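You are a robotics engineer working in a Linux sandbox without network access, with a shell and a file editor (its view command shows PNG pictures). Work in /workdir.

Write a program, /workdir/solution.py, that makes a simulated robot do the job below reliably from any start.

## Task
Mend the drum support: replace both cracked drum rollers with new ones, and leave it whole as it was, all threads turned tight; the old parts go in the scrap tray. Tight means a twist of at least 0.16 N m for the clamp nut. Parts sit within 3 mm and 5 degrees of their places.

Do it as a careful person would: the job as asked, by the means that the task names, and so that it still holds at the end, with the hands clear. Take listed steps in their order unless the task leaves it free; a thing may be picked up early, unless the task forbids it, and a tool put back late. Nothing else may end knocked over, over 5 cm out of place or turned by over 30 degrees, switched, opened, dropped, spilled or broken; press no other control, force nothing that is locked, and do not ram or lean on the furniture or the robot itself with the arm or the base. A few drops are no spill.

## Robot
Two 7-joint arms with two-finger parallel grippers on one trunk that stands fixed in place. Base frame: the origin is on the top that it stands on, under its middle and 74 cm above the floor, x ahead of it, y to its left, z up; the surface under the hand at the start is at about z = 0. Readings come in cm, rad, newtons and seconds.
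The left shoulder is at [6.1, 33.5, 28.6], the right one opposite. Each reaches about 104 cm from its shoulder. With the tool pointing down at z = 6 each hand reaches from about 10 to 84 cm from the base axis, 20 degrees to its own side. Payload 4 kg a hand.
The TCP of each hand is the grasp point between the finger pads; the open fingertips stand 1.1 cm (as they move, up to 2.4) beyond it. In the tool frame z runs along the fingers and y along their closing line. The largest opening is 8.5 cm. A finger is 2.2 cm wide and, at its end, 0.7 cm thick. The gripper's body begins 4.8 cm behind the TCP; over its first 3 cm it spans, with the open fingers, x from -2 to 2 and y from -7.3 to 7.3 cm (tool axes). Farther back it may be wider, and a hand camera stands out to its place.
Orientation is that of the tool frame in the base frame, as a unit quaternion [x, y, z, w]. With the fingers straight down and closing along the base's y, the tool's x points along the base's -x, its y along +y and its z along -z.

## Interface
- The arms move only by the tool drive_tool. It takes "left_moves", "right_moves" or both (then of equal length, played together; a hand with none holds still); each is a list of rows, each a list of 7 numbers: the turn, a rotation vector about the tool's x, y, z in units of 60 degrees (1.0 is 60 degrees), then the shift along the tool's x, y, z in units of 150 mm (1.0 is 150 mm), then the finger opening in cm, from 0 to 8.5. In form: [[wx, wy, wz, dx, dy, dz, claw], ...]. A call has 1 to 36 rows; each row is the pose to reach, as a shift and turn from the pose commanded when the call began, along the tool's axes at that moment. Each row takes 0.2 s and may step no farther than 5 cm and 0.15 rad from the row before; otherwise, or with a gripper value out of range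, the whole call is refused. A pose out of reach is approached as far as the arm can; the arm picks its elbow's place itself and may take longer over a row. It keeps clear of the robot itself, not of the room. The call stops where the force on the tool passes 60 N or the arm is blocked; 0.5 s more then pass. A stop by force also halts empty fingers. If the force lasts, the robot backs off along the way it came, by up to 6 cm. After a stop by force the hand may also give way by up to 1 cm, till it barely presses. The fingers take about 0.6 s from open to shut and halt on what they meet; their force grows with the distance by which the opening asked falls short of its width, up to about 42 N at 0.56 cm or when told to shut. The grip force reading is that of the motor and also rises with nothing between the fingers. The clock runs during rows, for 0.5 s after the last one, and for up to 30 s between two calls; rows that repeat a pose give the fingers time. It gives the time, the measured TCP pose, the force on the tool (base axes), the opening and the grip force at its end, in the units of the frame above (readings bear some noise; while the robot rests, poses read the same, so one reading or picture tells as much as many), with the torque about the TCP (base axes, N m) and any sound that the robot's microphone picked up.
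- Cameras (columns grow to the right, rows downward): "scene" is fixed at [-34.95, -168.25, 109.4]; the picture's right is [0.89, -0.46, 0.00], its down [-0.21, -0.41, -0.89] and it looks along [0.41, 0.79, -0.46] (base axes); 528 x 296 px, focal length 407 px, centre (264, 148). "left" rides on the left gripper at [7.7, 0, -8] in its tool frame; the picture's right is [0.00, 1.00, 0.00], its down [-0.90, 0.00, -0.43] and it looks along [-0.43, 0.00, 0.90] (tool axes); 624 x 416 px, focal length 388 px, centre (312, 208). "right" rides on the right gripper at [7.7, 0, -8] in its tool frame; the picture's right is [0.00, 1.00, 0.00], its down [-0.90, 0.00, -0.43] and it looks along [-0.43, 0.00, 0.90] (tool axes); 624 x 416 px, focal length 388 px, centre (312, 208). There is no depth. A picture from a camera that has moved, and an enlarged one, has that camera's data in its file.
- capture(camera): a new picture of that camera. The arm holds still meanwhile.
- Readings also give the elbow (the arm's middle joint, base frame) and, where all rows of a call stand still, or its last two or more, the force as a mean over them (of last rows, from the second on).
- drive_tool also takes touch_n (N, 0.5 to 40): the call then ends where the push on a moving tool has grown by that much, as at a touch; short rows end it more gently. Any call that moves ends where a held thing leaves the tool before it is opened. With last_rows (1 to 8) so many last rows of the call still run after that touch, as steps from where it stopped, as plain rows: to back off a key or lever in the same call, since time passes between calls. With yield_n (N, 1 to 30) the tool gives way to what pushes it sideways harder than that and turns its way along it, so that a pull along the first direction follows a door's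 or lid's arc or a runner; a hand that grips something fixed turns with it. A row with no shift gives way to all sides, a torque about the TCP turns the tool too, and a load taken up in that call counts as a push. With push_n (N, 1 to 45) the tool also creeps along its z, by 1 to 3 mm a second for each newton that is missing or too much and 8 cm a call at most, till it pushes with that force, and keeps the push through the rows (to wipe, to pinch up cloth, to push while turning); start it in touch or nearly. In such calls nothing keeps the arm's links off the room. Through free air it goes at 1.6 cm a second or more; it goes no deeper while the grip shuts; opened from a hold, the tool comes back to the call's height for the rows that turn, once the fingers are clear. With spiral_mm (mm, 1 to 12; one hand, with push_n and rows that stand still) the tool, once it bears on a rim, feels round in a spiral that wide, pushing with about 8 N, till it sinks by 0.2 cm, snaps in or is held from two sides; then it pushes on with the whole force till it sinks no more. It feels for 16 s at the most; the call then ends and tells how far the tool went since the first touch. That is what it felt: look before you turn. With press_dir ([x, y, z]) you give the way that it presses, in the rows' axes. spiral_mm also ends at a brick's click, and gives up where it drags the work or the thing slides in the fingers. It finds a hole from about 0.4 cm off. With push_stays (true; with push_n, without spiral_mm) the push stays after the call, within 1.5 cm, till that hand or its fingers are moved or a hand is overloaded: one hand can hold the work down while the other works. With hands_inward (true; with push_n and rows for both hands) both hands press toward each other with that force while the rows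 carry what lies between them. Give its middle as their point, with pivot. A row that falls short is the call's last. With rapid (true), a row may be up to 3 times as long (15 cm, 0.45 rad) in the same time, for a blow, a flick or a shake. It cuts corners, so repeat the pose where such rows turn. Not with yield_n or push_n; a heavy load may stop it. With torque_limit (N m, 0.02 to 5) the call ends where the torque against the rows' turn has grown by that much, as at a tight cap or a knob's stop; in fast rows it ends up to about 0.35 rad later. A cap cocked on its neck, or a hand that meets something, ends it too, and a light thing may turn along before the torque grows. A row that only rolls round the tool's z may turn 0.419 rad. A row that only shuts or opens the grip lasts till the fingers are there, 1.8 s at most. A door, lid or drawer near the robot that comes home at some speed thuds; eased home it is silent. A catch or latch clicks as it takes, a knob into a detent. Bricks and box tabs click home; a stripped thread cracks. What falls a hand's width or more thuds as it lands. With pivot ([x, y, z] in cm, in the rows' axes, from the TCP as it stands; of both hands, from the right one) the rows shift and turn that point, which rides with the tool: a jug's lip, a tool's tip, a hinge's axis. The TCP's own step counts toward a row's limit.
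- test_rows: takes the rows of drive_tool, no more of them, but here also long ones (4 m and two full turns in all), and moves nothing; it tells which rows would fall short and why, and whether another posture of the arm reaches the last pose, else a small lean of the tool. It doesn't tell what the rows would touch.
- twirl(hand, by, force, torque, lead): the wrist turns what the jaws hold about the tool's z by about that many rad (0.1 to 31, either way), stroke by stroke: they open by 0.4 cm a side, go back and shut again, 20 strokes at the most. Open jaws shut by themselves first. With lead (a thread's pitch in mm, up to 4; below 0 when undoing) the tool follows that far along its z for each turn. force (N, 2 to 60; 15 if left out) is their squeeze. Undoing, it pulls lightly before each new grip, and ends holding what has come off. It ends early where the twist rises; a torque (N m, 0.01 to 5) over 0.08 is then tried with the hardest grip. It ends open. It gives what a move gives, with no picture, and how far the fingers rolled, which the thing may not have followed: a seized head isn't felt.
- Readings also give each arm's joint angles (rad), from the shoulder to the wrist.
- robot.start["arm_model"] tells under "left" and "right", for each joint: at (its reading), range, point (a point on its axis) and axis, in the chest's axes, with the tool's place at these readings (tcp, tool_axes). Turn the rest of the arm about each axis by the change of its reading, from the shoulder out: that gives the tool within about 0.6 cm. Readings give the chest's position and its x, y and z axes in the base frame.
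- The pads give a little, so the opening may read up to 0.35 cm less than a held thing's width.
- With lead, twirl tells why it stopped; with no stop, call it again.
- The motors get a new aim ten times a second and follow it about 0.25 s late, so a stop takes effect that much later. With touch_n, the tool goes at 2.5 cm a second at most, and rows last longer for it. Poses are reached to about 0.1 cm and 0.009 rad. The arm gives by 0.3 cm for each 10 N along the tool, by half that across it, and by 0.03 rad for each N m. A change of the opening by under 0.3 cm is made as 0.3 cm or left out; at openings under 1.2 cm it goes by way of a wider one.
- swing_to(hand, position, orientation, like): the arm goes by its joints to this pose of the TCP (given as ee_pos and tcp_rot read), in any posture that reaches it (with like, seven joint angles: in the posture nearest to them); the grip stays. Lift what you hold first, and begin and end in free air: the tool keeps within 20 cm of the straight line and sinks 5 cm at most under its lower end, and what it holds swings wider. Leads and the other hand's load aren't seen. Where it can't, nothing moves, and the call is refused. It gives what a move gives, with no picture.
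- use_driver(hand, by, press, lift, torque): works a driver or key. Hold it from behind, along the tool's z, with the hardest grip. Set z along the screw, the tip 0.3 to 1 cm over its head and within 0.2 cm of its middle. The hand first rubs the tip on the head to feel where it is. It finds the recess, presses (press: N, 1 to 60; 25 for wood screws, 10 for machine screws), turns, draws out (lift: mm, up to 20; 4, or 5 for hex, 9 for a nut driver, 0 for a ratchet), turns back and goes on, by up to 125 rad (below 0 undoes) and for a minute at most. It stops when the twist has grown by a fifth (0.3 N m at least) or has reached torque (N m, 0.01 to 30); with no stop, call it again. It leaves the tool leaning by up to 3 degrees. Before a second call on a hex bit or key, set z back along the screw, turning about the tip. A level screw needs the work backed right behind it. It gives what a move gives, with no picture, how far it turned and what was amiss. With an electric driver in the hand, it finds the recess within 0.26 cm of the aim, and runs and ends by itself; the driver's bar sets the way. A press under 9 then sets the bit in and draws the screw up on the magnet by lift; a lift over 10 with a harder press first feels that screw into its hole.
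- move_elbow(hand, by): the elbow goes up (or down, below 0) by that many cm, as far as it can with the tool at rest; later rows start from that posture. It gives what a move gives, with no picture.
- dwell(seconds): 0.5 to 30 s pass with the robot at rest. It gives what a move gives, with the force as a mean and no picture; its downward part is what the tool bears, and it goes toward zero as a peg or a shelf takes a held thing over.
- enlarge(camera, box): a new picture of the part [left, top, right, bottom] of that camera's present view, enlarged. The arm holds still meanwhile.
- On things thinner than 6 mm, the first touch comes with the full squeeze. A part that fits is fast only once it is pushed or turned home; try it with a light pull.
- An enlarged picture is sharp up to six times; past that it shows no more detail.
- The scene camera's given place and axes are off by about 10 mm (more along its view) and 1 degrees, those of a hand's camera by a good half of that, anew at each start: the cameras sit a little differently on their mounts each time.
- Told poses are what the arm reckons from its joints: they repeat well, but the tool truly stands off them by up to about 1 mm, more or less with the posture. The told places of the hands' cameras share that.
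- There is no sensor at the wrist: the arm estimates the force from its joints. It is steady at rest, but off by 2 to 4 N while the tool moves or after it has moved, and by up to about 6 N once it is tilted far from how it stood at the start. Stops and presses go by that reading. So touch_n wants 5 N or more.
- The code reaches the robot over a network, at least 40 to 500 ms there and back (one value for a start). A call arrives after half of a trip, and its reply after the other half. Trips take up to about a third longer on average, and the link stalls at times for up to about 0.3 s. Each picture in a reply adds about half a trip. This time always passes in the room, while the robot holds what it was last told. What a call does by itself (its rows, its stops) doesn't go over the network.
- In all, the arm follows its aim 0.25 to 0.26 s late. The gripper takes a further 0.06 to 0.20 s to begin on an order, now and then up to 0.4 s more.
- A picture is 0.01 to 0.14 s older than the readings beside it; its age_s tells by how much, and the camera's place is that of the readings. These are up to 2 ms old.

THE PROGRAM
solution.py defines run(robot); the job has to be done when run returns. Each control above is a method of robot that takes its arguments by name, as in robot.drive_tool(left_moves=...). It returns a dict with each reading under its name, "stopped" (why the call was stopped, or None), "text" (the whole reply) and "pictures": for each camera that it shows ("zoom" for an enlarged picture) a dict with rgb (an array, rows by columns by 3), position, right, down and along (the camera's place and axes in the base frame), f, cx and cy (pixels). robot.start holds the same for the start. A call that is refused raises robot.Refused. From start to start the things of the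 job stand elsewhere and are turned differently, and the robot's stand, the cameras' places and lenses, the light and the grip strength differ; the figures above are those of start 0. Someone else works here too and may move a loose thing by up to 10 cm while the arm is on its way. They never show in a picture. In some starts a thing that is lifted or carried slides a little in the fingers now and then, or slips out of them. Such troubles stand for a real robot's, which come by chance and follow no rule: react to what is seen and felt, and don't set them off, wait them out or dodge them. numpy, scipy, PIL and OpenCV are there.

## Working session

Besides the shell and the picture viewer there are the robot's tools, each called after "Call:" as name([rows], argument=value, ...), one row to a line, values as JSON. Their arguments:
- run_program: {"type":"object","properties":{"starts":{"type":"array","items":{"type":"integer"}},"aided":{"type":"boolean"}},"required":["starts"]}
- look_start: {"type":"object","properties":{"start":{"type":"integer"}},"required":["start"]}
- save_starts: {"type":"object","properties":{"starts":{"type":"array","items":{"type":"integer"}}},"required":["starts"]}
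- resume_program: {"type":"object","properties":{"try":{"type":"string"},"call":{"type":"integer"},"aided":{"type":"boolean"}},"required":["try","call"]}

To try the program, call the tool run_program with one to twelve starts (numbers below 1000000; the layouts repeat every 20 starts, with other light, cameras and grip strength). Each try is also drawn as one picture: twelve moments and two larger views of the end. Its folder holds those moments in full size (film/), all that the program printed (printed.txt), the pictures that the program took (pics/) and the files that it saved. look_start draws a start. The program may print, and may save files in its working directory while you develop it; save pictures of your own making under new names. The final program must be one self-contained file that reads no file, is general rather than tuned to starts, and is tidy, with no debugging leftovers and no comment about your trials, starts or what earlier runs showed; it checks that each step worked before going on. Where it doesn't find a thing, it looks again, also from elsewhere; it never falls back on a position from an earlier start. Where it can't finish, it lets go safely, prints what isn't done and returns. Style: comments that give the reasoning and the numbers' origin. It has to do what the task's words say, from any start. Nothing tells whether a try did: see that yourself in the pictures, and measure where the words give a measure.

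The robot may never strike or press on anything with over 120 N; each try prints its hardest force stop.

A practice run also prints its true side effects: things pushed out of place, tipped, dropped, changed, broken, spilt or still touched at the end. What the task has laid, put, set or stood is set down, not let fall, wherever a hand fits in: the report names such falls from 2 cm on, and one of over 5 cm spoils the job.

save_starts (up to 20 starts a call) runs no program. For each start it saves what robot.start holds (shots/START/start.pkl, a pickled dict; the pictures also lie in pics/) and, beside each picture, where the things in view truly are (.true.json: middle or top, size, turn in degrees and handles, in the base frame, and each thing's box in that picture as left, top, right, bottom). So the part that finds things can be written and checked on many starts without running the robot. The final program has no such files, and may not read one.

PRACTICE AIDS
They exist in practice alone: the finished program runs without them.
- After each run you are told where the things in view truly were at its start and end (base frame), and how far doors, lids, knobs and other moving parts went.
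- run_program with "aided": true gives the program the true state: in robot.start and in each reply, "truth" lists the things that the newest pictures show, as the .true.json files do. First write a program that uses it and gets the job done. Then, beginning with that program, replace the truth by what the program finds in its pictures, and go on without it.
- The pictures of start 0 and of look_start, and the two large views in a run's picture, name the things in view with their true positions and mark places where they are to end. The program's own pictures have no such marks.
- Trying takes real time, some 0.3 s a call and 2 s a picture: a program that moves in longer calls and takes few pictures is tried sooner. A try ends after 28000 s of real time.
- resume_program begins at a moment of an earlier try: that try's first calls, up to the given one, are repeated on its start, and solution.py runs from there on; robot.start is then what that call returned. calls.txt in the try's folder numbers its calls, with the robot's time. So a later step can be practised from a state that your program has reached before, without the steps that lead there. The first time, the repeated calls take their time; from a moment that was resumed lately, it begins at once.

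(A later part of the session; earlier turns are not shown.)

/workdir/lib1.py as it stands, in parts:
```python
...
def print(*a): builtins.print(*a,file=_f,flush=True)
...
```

View /workdir/v/a.png

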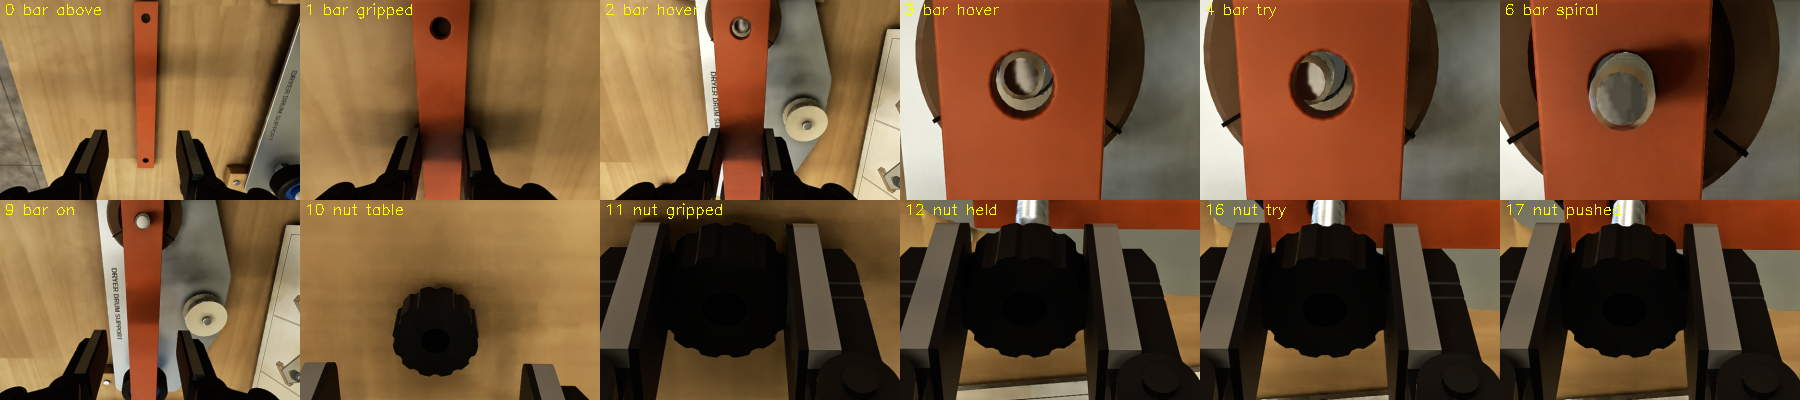

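```bash
cd /workdir; cat > t2.py <<'E'
import pickle,numpy as np,cv2,sys
from scipy.spatial.transform import Rotation as Rot
from scipy.optimize import least_squares
obs=pickle.load(open('obs0.pkl','rb'))
RN=np.array([[0,1,0],[-0.9027,0,-0.4302],[-0.4302,0,0.9027]]).T
def cam(l,x):
    p=l['pic'];Rc=np.stack([p['right'],p['down'],p['along']],1)
    return l['p']+Rc@(RN.T@[7.7,0,-8.05]+x[:3]),Rc@Rot.from_rotvec(x[3:6]).as_matrix()
X={}
for h in obs:
    def res(x):
        o=[]
        for l,uv in obs[h]:
            p=l['pic'];pos,Rc=cam(l,x);q=Rc.T@([x[6],x[7],11.05]-pos)
            o+=list((q[:2]/q[2]-(uv-[p['cx'],p['cy']])/p['f'])*q[2])
        return np.r_[o,x[:3]*0.03/0.7,x[3:6]*0.03/0.01]
    s=least_squares(res,np.r_[np.zeros(6),55,10 if h=='left' else -10]);X[h]=s.x
    if __name__=='__main__': print(h,np.round(s.x,3),np.sqrt((s.fun[:-6]**2).mean()).round(4))
def proj(l,P):
    pos,Rc=cam(l,X[l['hand']]);p=l['pic'];q=(P-pos)@Rc;return q[...,:2]/q[...,2:]*p['f']+[p['cx'],p['cy']]
def rect(l,c,half,px,gam=1):
    gx=np.arange(-half[0],half[0],px)+px/2;gy=np.arange(-half[1],half[1],px)+px/2
    P=np.stack([*np.meshgrid(gx,gy,indexing='ij'),np.zeros((len(gx),len(gy)))],-1)+c
    uv=(proj(l,P)-0.5).astype(np.float32)
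    im=cv2.remap(l['pic']['rgb'],uv[...,0],uv[...,1],cv2.INTER_CUBIC)
    return ((im/255.)**gam*255).astype(np.uint8)
if __name__=='__main__':
    A=pickle.load(open('exp6.pkl','rb'));B=pickle.load(open('exp7.pkl','rb'));C=pickle.load(open('cal0.pkl','rb'))
    def show(l,c,rs,half=3.2,gam=0.6):
        px=half/200;im=rect(l,np.array(c),(half,half),px,gam).copy()
        for r in rs:
            for a in np.linspace(0,6.283,36,endpoint=False): cv2.circle(im,(int(200+r/px*np.cos(a)),int(200+r/px*np.sin(a))),1,(0,255,0),-1)
        return im
    t=[show(A[14],[55,-10,6.8],[0.675,1.27]),show(A[14],[55,-10,6.5],[2.1,2.65,2.9]),show(A[22],[44.93,5.2,3.0],[0.675,1.27]),show(A[22],[44.93,5.2,2.7],[2.1,2.65,2.9]),
       show(A[12],[42.05,-21.93,1.4],[0.675,1.1],1.8),show(B[10],[42.07,-16,1.6],[0.45,1.3],2,0.4),show(B[12],[55.1,-10.06,13.55],[0.45,1.3],2,0.4),show(B[3],[55.1,10,12.35],[0.5,1.3],2)]
    im=np.vstack([np.hstack(t[:4]),np.hstack(t[4:])])
    r=[]
    for z in (2.3,):
        m=rect(C[20],np.array([55,-5,z]),(12,12),0.06).copy(); m2=rect(C[32],np.array([55,-5,z]),(12,12),0.06).copy();m3=rect(A[18],np.array([55,-5,z]),(12,12),0.06).copy();m4=rect(A[18],np.array([55,-5,5.0]),(12,12),0.06).copy()
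        for q in (m,m2,m3,m4):
            for k in range(0,25,2):
                for j in range(0,25,2): cv2.circle(q,(int(k/0.06),int(j/0.06)),1,(0,255,255),-1)
            cv2.circle(q,(int(17/0.06),200),3,(0,255,0),-1)
    im=np.vstack([im,np.hstack([m,m2,m3,m4])])
    cv2.imwrite('v/a.png',im[:,:,::-1])
E
python3 t2.py
```

```text
left [ 1.5900e-01 -4.5800e-01  1.1140e+00  1.0000e-03 -7.0000e-03 -4.0000e-03
  5.5028e+01  9.9980e+00] 0.016
right [ 3.3700e-01 -1.4500e-01  4.4000e-01  1.0000e-03  1.0000e-02 -9.0000e-03
  5.5000e+01 -1.0026e+01] 0.0189
```

View /workdir/v/a.png

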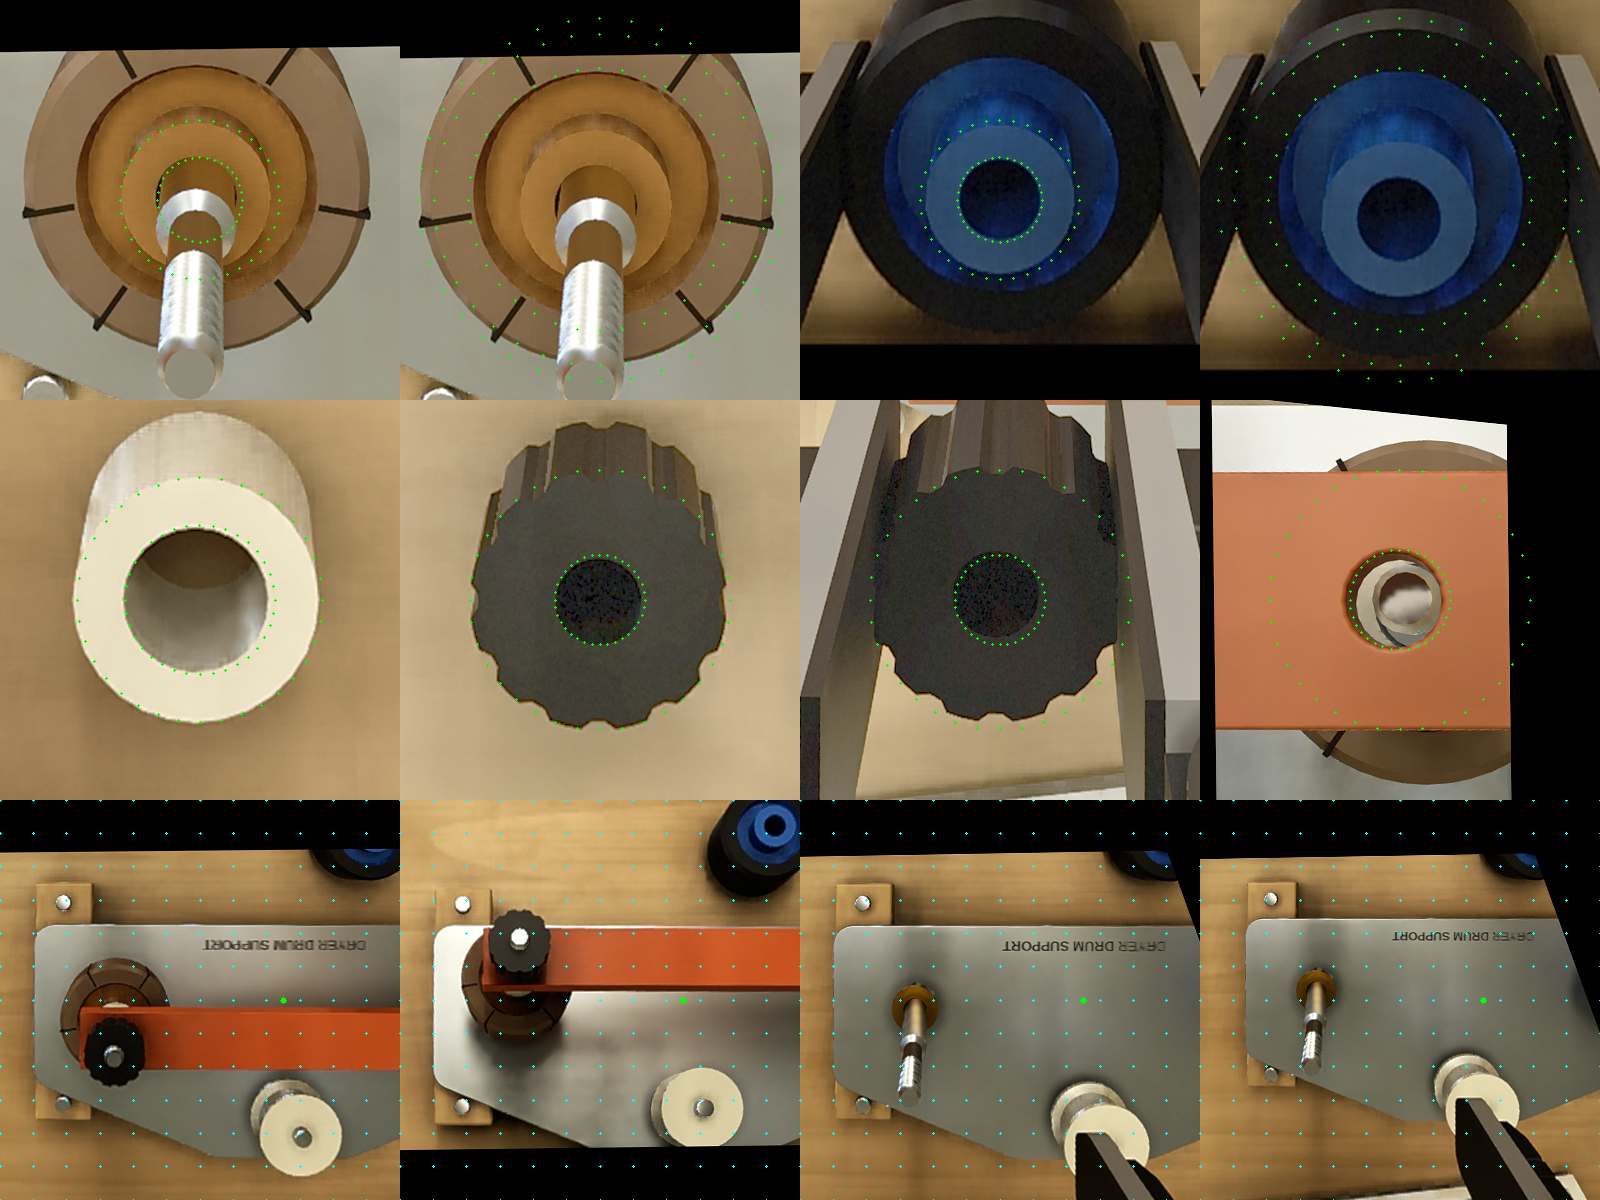

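```bash
cd /workdir; cat > t3.py <<'E'
import pickle,json,numpy as np,cv2
def proj(p,P):
    q=P-p['position'];z=q@p['along'];return np.array([p['cx']+p['f']*(q@p['right'])/z,p['cy']+p['f']*(q@p['down'])/z])
def ch(c): c=np.log(np.asarray(c,float)+4);return np.round([c[...,0]-c[...,1],c[...,1]-c[...,2],c.mean(-1)],2)
for s in range(20):
    st=pickle.load(open(f'shots/{s}/start.pkl','rb'))
    T=json.load(open(f'shots/{s}/pics/000_right.true.json'))['things']
    b=[t for t in T if t['name']=='tie bar'][0];c=np.array(b['centre'][:2]+[0]);a=np.radians(b['yaw']+90);n=np.array([np.cos(a),np.sin(a),0]);u=np.array([-n[1],n[0],0])
    p=st['pictures']['right'];im=cv2.blur(p['rgb'],(5,5));o=[]
    for name,P in (('bar',c-6*u+[0,0,9.1]),('tray',c-29*u+[0,0,.4]),('plate',c-3*u-3*n+[0,0,2.3])):
        uv=proj(p,P).astype(int)
        if 0<=uv[0]<624 and 0<=uv[1]<416: o.append(f"{name} {ch(im[uv[1],uv[0]])}")
    w=ch(im[:70].reshape(-1,3));wl=ch(cv2.blur(st['pictures']['left']['rgb'],(5,5))[:70].reshape(-1,3))
    print(s,'wood',np.percentile(w,[3,50,97],axis=1).T.round(2).tolist(),'L',np.median(wl,1),*o)
E
python3 t3.py
```

```text
0 wood [[0.19, 0.23, 0.3], [0.43, 0.49, 0.55], [4.63, 4.87, 5.03]] L [0.26 0.52 4.76] bar [0.87 0.93 4.38] tray [1.45 0.41 4.01] plate [0.12 0.19 4.58]
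1 wood [[0.12, 0.17, 0.23], [0.36, 0.44, 0.54], [4.84, 5.02, 5.15]] L [0.23 0.49 4.81] bar [0.77 0.83 4.47] tray [1.44 0.41 4.08] plate [0.06 0.13 4.77]
2 wood [[0.01, 0.07, 0.11], [0.21, 0.27, 0.38], [5.27, 5.39, 5.48]] L [0.13 0.33 5.23] bar [0.6  0.66 4.89] tray [1.18 0.24 4.56] plate [-0.04  0.01  5.34]
3 wood [[0.21, 0.27, 0.33], [0.43, 0.49, 0.58], [4.66, 4.85, 5.0]] L [0.23 0.46 4.79] bar [0.9  0.84 4.3 ] tray [1.51 0.43 3.97] plate [0.15 0.16 4.79]
4 wood [[0.14, 0.19, 0.25], [0.37, 0.42, 0.53], [4.65, 4.83, 4.97]] L [0.22 0.47 4.95] bar [0.82 0.84 4.27] tray [1.51 0.37 3.84] plate [0.06 0.11 4.49]
5 wood [[0.09, 0.13, 0.18], [0.28, 0.33, 0.41], [4.79, 4.99, 5.1]] L [0.21 0.4  4.91] bar [0.69 0.67 4.53] tray [1.37 0.27 4.11] plate [0.03 0.06 4.86]
6 wood [[0.17, 0.22, 0.29], [0.4, 0.45, 0.56], [4.52, 4.78, 4.91]] L [0.25 0.46 4.93] bar [0.84 0.86 4.25] tray [1.54 0.44 3.8 ] plate [0.1  0.16 4.46]
7 wood [[0.04, 0.17, 0.79], [0.06, 0.37, 0.82], [4.01, 4.79, 5.01]] L [0.02 0.12 5.06] bar [0.75 0.76 4.31] tray [1.49 0.37 3.74]
8 wood [[0.16, 0.21, 0.27], [0.39, 0.48, 0.58], [4.61, 4.8, 4.94]] L [0.22 0.49 4.97] bar [0.86 0.92 4.16] tray [1.43 0.45 3.91] plate [0.04 0.15 4.62]
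9 wood [[0.17, 0.2, 0.28], [0.32, 0.38, 0.43], [4.95, 5.18, 5.28]] L [0.19 0.39 4.98] bar [0.73 0.72 4.77] tray [1.32 0.29 4.42] plate [0.06 0.09 5.  ]
10 wood [[0.17, 0.33, 1.0], [0.19, 0.52, 1.03], [3.33, 4.65, 5.02]] L [0.07 0.21 4.77] bar [0.99 0.95 4.06] tray [1.44 0.39 4.11] plate [0.16 0.18 4.88]
11 wood [[0.15, 0.18, 0.25], [0.29, 0.37, 0.47], [4.97, 5.1, 5.24]] L [0.18 0.39 5.11] bar [0.74 0.78 4.68] tray [1.36 0.29 4.29] plate [0.14 0.13 4.97]
12 wood [[0.17, 0.22, 0.26], [0.35, 0.44, 0.52], [4.81, 4.94, 5.08]] L [0.22 0.46 4.74] bar [0.85 0.77 4.29] tray [1.5  0.42 3.92] plate [0.07 0.15 4.54]
13 wood [[0.17, 0.21, 0.27], [0.3, 0.35, 0.45], [4.84, 4.97, 5.16]] L [0.16 0.33 4.79] bar [0.85 0.8  4.43] tray [1.46 0.31 4.02] plate [0.13 0.09 4.73]
14 wood [[0.17, 0.22, 0.29], [0.41, 0.49, 0.59], [4.61, 4.84, 4.99]] L [0.25 0.53 4.8 ] bar [0.87 0.92 4.27] tray [1.52 0.48 3.87] plate [0.09 0.18 4.53]
15 wood [[0.14, 0.18, 0.24], [0.35, 0.4, 0.51], [4.85, 5.01, 5.12]] L [0.2  0.42 4.95] bar [0.8  0.85 4.45] tray [1.46 0.39 4.05] plate [0.06 0.13 4.69]
16 wood [[0.18, 0.22, 0.28], [0.38, 0.43, 0.52], [4.7, 4.94, 5.06]] L [0.26 0.48 4.78] bar [0.92 1.   4.19] tray [1.57 0.42 3.85] plate [0.11 0.15 4.43]
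17 wood [[0.1, 0.12, 0.21], [0.26, 0.32, 0.43], [4.71, 5.01, 5.11]] L [0.13 0.32 5.08] bar [0.74 0.76 4.41] tray [1.3  0.25 4.16] plate [-0.03  0.01  4.5 ]
18 wood [[0.12, 0.15, 0.24], [0.29, 0.38, 0.44], [4.9, 5.24, 5.36]] L [0.2  0.43 5.12] bar [0.74 0.86 4.6 ] tray [1.25 0.3  4.31] plate [0.11 0.11 4.99]
19 wood [[0.15, 0.19, 0.24], [0.42, 0.46, 0.56], [4.79, 5.0, 5.12]] L [0.22 0.49 4.76] bar [0.82 0.87 4.44] tray [1.34 0.4  4.21] plate [0.01 0.18 4.78]
```

```bash
cd /workdir && ls && cat lib1.py && cat t1.py && cat t2.py
```

```text
cal0.pkl
exp6.pkl
exp7.pkl
lg.sh
lib0.py
lib1.py
lst.py
mont.py
obs0.pkl
pics
runs
shots
showlog.py
solution.py
start0
t1.py
t2.py
t3.py
tile.py
v
import numpy as np, pickle, builtins
_f=open('log.txt','w')
def print(*a): builtins.print(*a,file=_f,flush=True)
from scipy.spatial.transform import Rotation as Rot
def down(yaw=0.0,pitch=0.0):
    return (Rot.from_euler('z',yaw,degrees=True)*Rot.from_euler('y',pitch,degrees=True)*Rot.from_quat([0,1,0,0])).as_matrix()
LOG=[]
def extra(r): return [l for l in r['text'].split('\n') if not l.startswith(('left_','right_','chest','clock'))]
class Arm:
    def __init__(s,robot,h):
        s.r=robot;s.h=h;s.last=robot.start;s.claw=robot.start[h+'_width'];s.cp=s.p;s.cR=s.R
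    @property
    def p(s): return np.array(s.last[s.h+'_ee_pos'])
    @property
    def R(s): return Rot.from_quat(s.last[s.h+'_tcp_rot']).as_matrix()
    def show(s,tag=''):
        l=s.last;h=s.h
        print(tag,h[0],'t',l['clock'],'p',l[h+'_ee_pos'],'e',np.round(s.p-s.cp,2),np.round(Rot.from_matrix(s.R@s.cR.T).as_rotvec(),3),'F',l[h+'_force'],'M',l[h+'_moment'],'w',l[h+'_width'],'g',l[h+'_grip_force'],'J',l[h+'_joint angles'],[x for x in extra(l) if 'allow a turn' not in x])
    def rows(s,p,R,step=4.0,hold=0):
        d=s.cR.T@(p-s.cp); w=Rot.from_matrix(s.cR.T@R).as_rotvec()
        n=int(min(36-hold,max(1,np.ceil(np.linalg.norm(d)/step),np.ceil(np.linalg.norm(w)/0.14))))
        return [[float(x) for x in [*(w*k/n/(np.pi/3)),*(d*k/n/15),min(8.5,max(0,s.claw))]] for k in list(range(1,n+1))+[n]*hold]
    def go(s,p=None,R=None,claw=None,step=4.0,hold=0,**kw):
        p=s.cp if p is None else np.array(p,float); R=s.cR if R is None else R
        if claw is not None: s.claw=claw
        s.last=s.r.drive_tool(**{s.h+'_moves':s.rows(p,R,step,hold)},**kw)
        s.cp,s.cR=p,R
        s.show('go')
        if s.last['stopped'] or 'push_n' in kw or np.linalg.norm(s.p-p)>1.0: s.cp,s.cR=s.p,s.R
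        return s.last
    def test(s,p,R):
        r=s.r.test_rows(**{s.h+'_moves':s.rows(np.array(p,float),R,step=50)}); print('TEST',p,{k:v for k,v in r.items()})
    def tw(s,**kw):
        s.last=s.r.twirl(hand=s.h,**kw); s.cp,s.cR=s.p,s.R; s.show('twirl'); s.claw=s.last[s.h+'_width']
        return s.last
    def pic(s,box=None,names=(),tag=''):
        r=s.r.capture(camera=s.h) if box is None else s.r.enlarge(camera=s.h,box=box)
        for t in r.get('truth',[]):
            if t['name'] in names: print('    truth',t['name'],t['centre'],t['yaw'],t['tilt'])
        LOG.append(dict(tag=tag,hand=s.h,p=s.p,R=s.R,w=s.last[s.h+'_width'],pic=list(r['pictures'].values())[0],truth=r.get('truth'),keys=list(r.keys())))
        return r
def save(): pickle.dump(LOG,open('log.pkl','wb'))
import pickle,numpy as np,cv2,sys
from scipy.spatial.transform import Rotation as Rot
from scipy.optimize import least_squares
L=pickle.load(open('cal0.pkl','rb'))
def proj(p,P):
    q=P-p['position'];z=q@p['along'];return np.stack([p['cx']+p['f']*(q@p['right'])/z,p['cy']+p['f']*(q@p['down'])/z],-1)
def samp(im,uv):
    sh=uv.shape[:-1];u=uv.reshape(-1,uv.shape[-2],2).astype(np.float32)
    return cv2.remap(im,u[...,0]-0.5,u[...,1]-0.5,cv2.INTER_LINEAR,borderMode=cv2.BORDER_REPLICATE).reshape(*sh,-1)
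def tip(p,c,rs=(0.3,)):
    im=np.sqrt(cv2.GaussianBlur(p['rgb'].astype(np.float32),(0,0),1.0))
    a=np.linspace(0,2*np.pi,64,endpoint=False);e=np.stack([np.cos(a),np.sin(a),0*a],1)
    best=None
    for span,st in ((1.2,0.04),(0.06,0.004)):
        g=np.arange(-span,span+1e-6,st);C=c+np.stack([*np.meshgrid(g,g),np.zeros((len(g),)*2)],-1).reshape(-1,1,3)
        res=[]
        for r in rs:
            d=(samp(im,proj(p,C+e*(r-st/2-0.01)))-samp(im,proj(p,C+e*(r+st/2+0.01)))).mean(-1)
            s=np.sqrt(np.abs(d.reshape(-1,16,4).mean(-1))).mean(-1)
            res.append((s.max(),r,C[s.argmax(),0]))
        s,r,c=max(res,key=lambda x:x[0])
    return s,r,c
obs={'left':[],'right':[]}
for l in L:
    if l['tag']!='calz':continue
    p=l['pic'];y=10 if l['hand']=='left' else -10
    s,r,c=tip(p,np.array([55,y,11.05]),np.arange(0.27,0.34,0.01))
    print(l['hand'],l['p'],np.round(l['R'].T@(p['position']-l['p']),2),np.round(l['R'].T@p['along'],3),round(s,2),round(r,2),np.round(c,2))
    obs[l['hand']].append((l,proj(p,c)))
pickle.dump(obs,open('obs0.pkl','wb'))
for h in obs:
  for mode in ('cam','tcp'):
   for usef in (0,1):
    def res(x):
        o=[]
        for l,uv in obs[h]:
            p=l['pic'];Rc=np.stack([p['right'],p['down'],p['along']],1);pos=p['position']
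            if mode=='tcp': pos=l['p']+l['R']@[7.7,0,-8.05]
            pos=pos+Rc@x[:3];Rc=Rc@Rot.from_rotvec(x[3:6]).as_matrix()
            q=Rc.T@([x[6],x[7],11.05]-pos)
            o+=list((q[:2]/q[2]*(1+x[8]*usef)-(uv-[p['cx'],p['cy']])/p['f'])*q[2])
        return np.r_[o,x[:3]*0.03/0.5,x[3:6]*0.03/0.01,x[8]*0.03/0.03]
    s=least_squares(res,np.r_[np.zeros(6),55,10 if h=='left' else -10,0])
    print(h,mode,usef,np.round(s.x,3),'rms',np.sqrt((s.fun[:-7]**2).mean()).round(4))
    if usef: print(np.round(s.fun[:-7],2))
import pickle,numpy as np,cv2,sys
from scipy.spatial.transform import Rotation as Rot
from scipy.optimize import least_squares
obs=pickle.load(open('obs0.pkl','rb'))
RN=np.array([[0,1,0],[-0.9027,0,-0.4302],[-0.4302,0,0.9027]]).T
def cam(l,x):
    p=l['pic'];Rc=np.stack([p['right'],p['down'],p['along']],1)
    return l['p']+Rc@(RN.T@[7.7,0,-8.05]+x[:3]),Rc@Rot.from_rotvec(x[3:6]).as_matrix()
X={}
for h in obs:
    def res(x):
        o=[]
        for l,uv in obs[h]:
            p=l['pic'];pos,Rc=cam(l,x);q=Rc.T@([x[6],x[7],11.05]-pos)
            o+=list((q[:2]/q[2]-(uv-[p['cx'],p['cy']])/p['f'])*q[2])
        return np.r_[o,x[:3]*0.03/0.7,x[3:6]*0.03/0.01]
    s=least_squares(res,np.r_[np.zeros(6),55,10 if h=='left' else -10]);X[h]=s.x
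    if __name__=='__main__': print(h,np.round(s.x,3),np.sqrt((s.fun[:-6]**2).mean()).round(4))
def proj(l,P):
    pos,Rc=cam(l,X[l['hand']]);p=l['pic'];q=(P-pos)@Rc;return q[...,:2]/q[...,2:]*p['f']+[p['cx'],p['cy']]
def rect(l,c,half,px,gam=1):
    gx=np.arange(-half[0],half[0],px)+px/2;gy=np.arange(-half[1],half[1],px)+px/2
    P=np.stack([*np.meshgrid(gx,gy,indexing='ij'),np.zeros((len(gx),len(gy)))],-1)+c
    uv=(proj(l,P)-0.5).astype(np.float32)
    im=cv2.remap(l['pic']['rgb'],uv[...,0],uv[...,1],cv2.INTER_CUBIC)
    return ((im/255.)**gam*255).astype(np.uint8)
if __name__=='__main__':
    A=pickle.load(open('exp6.pkl','rb'));B=pickle.load(open('exp7.pkl','rb'));C=pickle.load(open('cal0.pkl','rb'))
    def show(l,c,rs,half=3.2,gam=0.6):
        px=half/200;im=rect(l,np.array(c),(half,half),px,gam).copy()
        for r in rs:
            for a in np.linspace(0,6.283,36,endpoint=False): cv2.circle(im,(int(200+r/px*np.cos(a)),int(200+r/px*np.sin(a))),1,(0,255,0),-1)
        return im
    t=[show(A[14],[55,-10,6.8],[0.675,1.27]),show(A[14],[55,-10,6.5],[2.1,2.65,2.9]),show(A[22],[44.93,5.2,3.0],[0.675,1.27]),show(A[22],[44.93,5.2,2.7],[2.1,2.65,2.9]),
       show(A[12],[42.05,-21.93,1.4],[0.675,1.1],1.8),show(B[10],[42.07,-16,1.6],[0.45,1.3],2,0.4),show(B[12],[55.1,-10.06,13.55],[0.45,1.3],2,0.4),show(B[3],[55.1,10,12.35],[0.5,1.3],2)]
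    im=np.vstack([np.hstack(t[:4]),np.hstack(t[4:])])
    r=[]
    for z in (2.3,):
        m=rect(C[20],np.array([55,-5,z]),(12,12),0.06).copy(); m2=rect(C[32],np.array([55,-5,z]),(12,12),0.06).copy();m3=rect(A[18],np.array([55,-5,z]),(12,12),0.06).copy();m4=rect(A[18],np.array([55,-5,5.0]),(12,12),0.06).copy()
        for q in (m,m2,m3,m4):
            for k in range(0,25,2):
                for j in range(0,25,2): cv2.circle(q,(int(k/0.06),int(j/0.06)),1,(0,255,255),-1)
            cv2.circle(q,(int(17/0.06),200),3,(0,255,0),-1)
    im=np.vstack([im,np.hstack([m,m2,m3,m4])])
    cv2.imwrite('v/a.png',im[:,:,::-1])
```

```bash
cd /workdir && cat lst.py && python lst.py | head -80 && cat tile.py showlog.py
```

```text
import json,pickle,glob
for s in range(20):
    th={}
    st=pickle.load(open(f'shots/{s}/start.pkl','rb'))
    print('==',s, st['left_ee_pos'],st['right_ee_pos'],st['left_tcp_rot'],st['right_tcp_rot'],st['chest position'] if 'chest position' in st else '')
    seen=[]
    for c in ['scene','left','right']:
        for t in json.load(open(f'shots/{s}/pics/000_{c}.true.json'))['things']:
            k=(t['name'],tuple(t.get('centre',t.get('top'))))
            if k not in [x[0] for x in seen]: seen.append((k,t))
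    for k,t in sorted(seen,key=lambda x:x[0]):
        print('  ',k,t['size'],t['yaw'],t.get('foot_top_z'))
== 0 [43.98, 13.31, 31.24] [47.64, -26.15, 31.81] [0.001, 1.0, 0.001, 0.0] [0.001, 1.0, 0.0, 0.0] [-0.02, 0.0, 28.58]
   ('axle spacer', (55.0, -10.0, 7.5)) [2.2, 2.2, 1.4] -90.0 [6.8, 8.2]
   ('axle spacer', (55.0, 10.0, 7.5)) [2.2, 2.2, 1.4] -90.0 [6.8, 8.2]
   ('clamp nut', (55.0, -10.0, 9.9)) [2.6, 2.6, 1.6] -90.0 [9.1, 10.7]
   ('clamp nut', (55.0, 10.0, 9.9)) [2.6, 2.6, 1.6] -90.0 [9.1, 10.7]
   ('cracked drum roller', (55.0, -10.0, 5.3)) [5.8, 5.7, 3.0] -90.0 [3.8, 6.8]
   ('cracked drum roller', (55.0, 10.0, 5.3)) [5.8, 5.7, 3.0] -90.0 [3.8, 6.8]
   ('drum roller', (44.9, 5.1, 1.5)) [5.8, 5.7, 3.0] -126.0 [0.0, 3.0]
   ('drum roller', (72.4, 27.6, 1.5)) [5.8, 5.7, 3.0] 19.0 [0.0, 3.0]
   ('leaflet', (82.0, -10.6, 13.3)) [42.0, 19.3, 26.5] -83.0 [0.0, 26.5]
   ('scrap', (55.0, -29.0, 0.4)) [12.4, 18.4] -90.0 None
   ('scrap tray', (55.0, -29.0, 1.5)) [13.0, 19.0, 3.0] -90.0 [0.0, 3.0]
   ('tie bar', (55.0, 0.0, 8.6)) [23.2, 2.6, 0.9] -90.0 [8.2, 9.1]
== 1 [42.98, 16.26, 29.15] [40.13, -22.48, 35.42] [0.0, 1.0, 0.0, 0.0] [0.0, 1.0, 0.0, 0.001] [-0.01, 0.02, 28.58]
   ('axle spacer', (55.0, -15.0, 7.5)) [2.2, 2.2, 1.4] -90.0 [6.8, 8.2]
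   ('axle spacer', (55.0, 5.0, 7.5)) [2.2, 2.2, 1.4] -90.0 [6.8, 8.2]
   ('clamp nut', (55.0, -15.0, 9.9)) [2.6, 2.6, 1.6] -90.0 [9.1, 10.7]
   ('clamp nut', (55.0, 5.0, 9.9)) [2.6, 2.6, 1.6] -90.0 [9.1, 10.7]
   ('cracked drum roller', (55.0, -15.0, 5.3)) [5.8, 5.7, 3.0] -90.0 [3.8, 6.8]
   ('cracked drum roller', (55.0, 5.0, 5.3)) [5.8, 5.7, 3.0] -90.0 [3.8, 6.8]
   ('drum roller', (41.9, 39.0, 1.5)) [5.8, 5.7, 3.0] 94.0 [0.0, 3.0]
   ('drum roller', (69.4, 32.0, 1.5)) [5.8, 5.7, 3.0] 132.0 [0.0, 3.0]
   ('scrap', (55.0, -34.0, 0.4)) [12.4, 18.4] -90.0 None
   ('scrap tray', (55.0, -34.0, 1.5)) [13.0, 19.0, 3.0] -90.0 [0.0, 3.0]
   ('tie bar', (55.0, -5.0, 8.6)) [23.2, 2.6, 0.9] -90.0 [8.2, 9.1]
== 2 [44.59, 11.15, 31.84] [40.73, -21.36, 35.56] [0.0, 1.0, 0.0, 0.0] [0.001, 1.0, 0.001, 0.001] [-0.01, -0.01, 28.58]
   ('axle spacer', (55.0, -15.0, 7.5)) [2.2, 2.2, 1.4] -90.0 [6.8, 8.2]
   ('axle spacer', (55.0, 5.0, 7.5)) [2.2, 2.2, 1.4] -90.0 [6.8, 8.2]
   ('clamp nut', (55.0, -15.0, 9.9)) [2.6, 2.6, 1.6] -90.0 [9.1, 10.7]
   ('clamp nut', (55.0, 5.0, 9.9)) [2.6, 2.6, 1.6] -90.0 [9.1, 10.7]
   ('cracked drum roller', (55.0, -15.0, 5.3)) [5.8, 5.7, 3.0] -90.0 [3.8, 6.8]
   ('cracked drum roller', (55.0, 5.0, 5.3)) [5.8, 5.7, 3.0] -90.0 [3.8, 6.8]
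   ('drum roller', (58.4, 36.7, 1.5)) [5.8, 5.7, 3.0] 14.0 [0.0, 3.0]
   ('drum roller', (59.2, 19.0, 1.5)) [5.8, 5.7, 3.0] -138.0 [0.0, 3.0]
   ('leaflet', (76.1, 0.8, 13.3)) [42.0, 19.3, 26.5] -89.0 [0.0, 26.5]
   ('scrap', (55.0, -34.0, 0.4)) [12.4, 18.4] -90.0 None
   ('scrap tray', (55.0, -34.0, 1.5)) [13.0, 19.0, 3.0] -90.0 [0.0, 3.0]
   ('tie bar', (55.0, -5.0, 8.6)) [23.2, 2.6, 0.9] -90.0 [8.2, 9.1]
== 3 [43.95, 13.47, 29.69] [42.39, -17.78, 34.95] [0.003, 1.0, 0.002, 0.0] [0.0, 1.0, 0.0, 0.0] [-0.01, -0.01, 28.58]
   ('axle spacer', (55.0, -15.0, 7.5)) [2.2, 2.2, 1.4] -90.0 [6.8, 8.2]
   ('axle spacer', (55.0, 5.0, 7.5)) [2.2, 2.2, 1.4] -90.0 [6.8, 8.2]
   ('clamp nut', (55.0, -15.0, 9.9)) [2.6, 2.6, 1.6] -90.0 [9.1, 10.7]
   ('clamp nut', (55.0, 5.0, 9.9)) [2.6, 2.6, 1.6] -90.0 [9.1, 10.7]
   ('cracked drum roller', (55.0, -15.0, 5.3)) [5.8, 5.7, 3.0] -90.0 [3.8, 6.8]
   ('cracked drum roller', (55.0, 5.0, 5.3)) [5.8, 5.7, 3.0] -90.0 [3.8, 6.8]
   ('drum roller', (51.6, 22.4, 1.5)) [5.8, 5.7, 3.0] 148.0 [0.0, 3.0]
   ('drum roller', (62.0, 32.8, 1.5)) [5.8, 5.7, 3.0] -92.0 [0.0, 3.0]
   ('scrap', (55.0, -34.0, 0.4)) [12.4, 18.4] -90.0 None
   ('scrap tray', (55.0, -34.0, 1.5)) [13.0, 19.0, 3.0] -90.0 [0.0, 3.0]
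   ('tie bar', (55.0, -5.0, 8.6)) [23.2, 2.6, 0.9] -90.0 [8.2, 9.1]
== 4 [35.76, 11.83, 39.54] [42.56, -17.57, 37.65] [-0.001, 1.0, 0.0, 0.0] [0.002, 1.0, 0.0, 0.001] [-0.01, 0.01, 28.57]
   ('axle spacer', (60.0, -10.0, 7.5)) [2.2, 2.2, 1.4] -90.0 [6.8, 8.2]
   ('axle spacer', (60.0, 10.0, 7.5)) [2.2, 2.2, 1.4] -90.0 [6.8, 8.2]
   ('clamp nut', (60.0, -10.0, 9.9)) [2.6, 2.6, 1.6] -90.0 [9.1, 10.7]
   ('clamp nut', (60.0, 10.0, 9.9)) [2.6, 2.6, 1.6] -90.0 [9.1, 10.7]
   ('cracked drum roller', (60.0, -10.0, 5.3)) [5.8, 5.7, 3.0] -90.0 [3.8, 6.8]
   ('cracked drum roller', (60.0, 10.0, 5.3)) [5.8, 5.7, 3.0] -90.0 [3.8, 6.8]
   ('drum roller', (45.4, 30.0, 1.5)) [5.8, 5.7, 3.0] 24.0 [0.0, 3.0]
   ('drum roller', (70.3, 24.6, 1.5)) [5.8, 5.7, 3.0] 116.0 [0.0, 3.0]
   ('scrap', (60.0, -29.0, 0.4)) [12.4, 18.4] -90.0 None
   ('scrap tray', (60.0, -29.0, 1.5)) [13.0, 19.0, 3.0] -90.0 [0.0, 3.0]
   ('tie bar', (60.0, 0.0, 8.6)) [23.2, 2.6, 0.9] -90.0 [8.2, 9.1]
== 5 [38.88, 24.56, 36.61] [44.45, -11.85, 30.89] [0.0, 1.0, 0.0, 0.001] [0.001, 1.0, 0.0, 0.001] [-0.01, 0.0, 28.6]
   ('axle spacer', (55.0, -5.0, 7.5)) [2.2, 2.2, 1.4] -90.0 [6.8, 8.2]
   ('axle spacer', (55.0, 15.0, 7.5)) [2.2, 2.2, 1.4] -90.0 [6.8, 8.2]
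   ('clamp nut', (55.0, -5.0, 9.9)) [2.6, 2.6, 1.6] -90.0 [9.1, 10.7]
   ('clamp nut', (55.0, 15.0, 9.9)) [2.6, 2.6, 1.6] -90.0 [9.1, 10.7]
   ('cracked drum roller', (55.0, -5.0, 5.3)) [5.8, 5.7, 3.0] -90.0 [3.8, 6.8]
   ('cracked drum roller', (55.0, 15.0, 5.3)) [5.8, 5.7, 3.0] -90.0 [3.8, 6.8]
   ('drum roller', (51.3, 41.8, 1.5)) [5.8, 5.7, 3.0] 71.0 [0.0, 3.0]
   ('drum roller', (62.9, 26.6, 1.5)) [5.8, 5.7, 3.0] -30.0 [0.0, 3.0]
   ('scrap', (55.0, -24.0, 0.4)) [12.4, 18.4] -90.0 None
   ('scrap tray', (55.0, -24.0, 1.5)) [13.0, 19.0, 3.0] -90.0 [0.0, 3.0]
   ('tie bar', (55.0, 5.0, 8.6)) [23.2, 2.6, 0.9] -90.0 [8.2, 9.1]
== 6 [43.58, 14.87, 33.4] [42.31, -18.09, 32.88] [-0.001, 1.0, -0.001, 0.001] [0.001, 1.0, 0.001, 0.0] [-0.01, -0.01, 28.6]
   ('axle spacer', (60.0, -10.0, 7.5)) [2.2, 2.2, 1.4] -90.0 [6.8, 8.2]
   ('axle spacer', (60.0, 10.0, 7.5)) [2.2, 2.2, 1.4] -90.0 [6.8, 8.2]
   ('clamp nut', (60.0, -10.0, 9.9)) [2.6, 2.6, 1.6] -90.0 [9.1, 10.7]
   ('clamp nut', (60.0, 10.0, 9.9)) [2.6, 2.6, 1.6] -90.0 [9.1, 10.7]
   ('cracked drum roller', (60.0, -10.0, 5.3)) [5.8, 5.7, 3.0] -90.0 [3.8, 6.8]
import sys,numpy as np,cv2
out=sys.argv[1];cols=int(sys.argv[2]);W=int(sys.argv[3]);fs=sys.argv[4:]
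ims=[]
for f in fs:
    im=cv2.imread(f);h,w=im.shape[:2]
    im=cv2.resize(im,(W,int(h*W/w)),interpolation=cv2.INTER_AREA if W<w else cv2.INTER_CUBIC)
    cv2.putText(im,'/'.join(f.split('/')[-3::2])[-28:],(4,14),0,0.45,(0,255,255),1)
    ims.append(im)
rows=[]
for i in range(0,len(ims),cols):
    r=ims[i:i+cols];H=max(x.shape[0] for x in r)
    r=[np.pad(x,((0,H-x.shape[0]),(0,0),(0,0))) for x in r]+[np.zeros((H,W,3),np.uint8)]*(cols-len(r))
    rows.append(np.hstack(r))
cv2.imwrite(out,np.vstack(rows))
import sys,pickle,numpy as np,cv2
L=pickle.load(open(sys.argv[1],'rb')); out=sys.argv[2]; cols=int(sys.argv[3]);W=int(sys.argv[4])
idx=eval(sys.argv[5]) if len(sys.argv)>5 else range(len(L))
ims=[]
for i in idx:
    if i>=len(L): break
    im=L[i]['pic']['rgb'][:,:,::-1];h,w=im.shape[:2]
    im=cv2.resize(im,(W,int(h*W/w)),interpolation=cv2.INTER_AREA if W<w else cv2.INTER_CUBIC)
    cv2.putText(im,f"{i} {L[i]['tag']}",(4,14),0,0.5,(0,255,255),1);ims.append(im)
rows=[]
for i in range(0,len(ims),cols):
    r=ims[i:i+cols];H=max(x.shape[0] for x in r)
    r=[np.pad(x,((0,H-x.shape[0]),(0,0),(0,0))) for x in r]+[np.zeros((H,W,3),np.uint8)]*(cols-len(r))
    rows.append(np.hstack(r))
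cv2.imwrite(out,np.vstack(rows))Traceback (most recent call last):
  File "/workdir/lst.py", line 12, in <module>
    print('  ',k,t['size'],t['yaw'],t.get('foot_top_z'))
    ~~~~~^^^^^^^^^^^^^^^^^^^^^^^^^^^^^^^^^^^^^^^^^^^^^^^
BrokenPipeError: [Errno 32] Broken pipe
```

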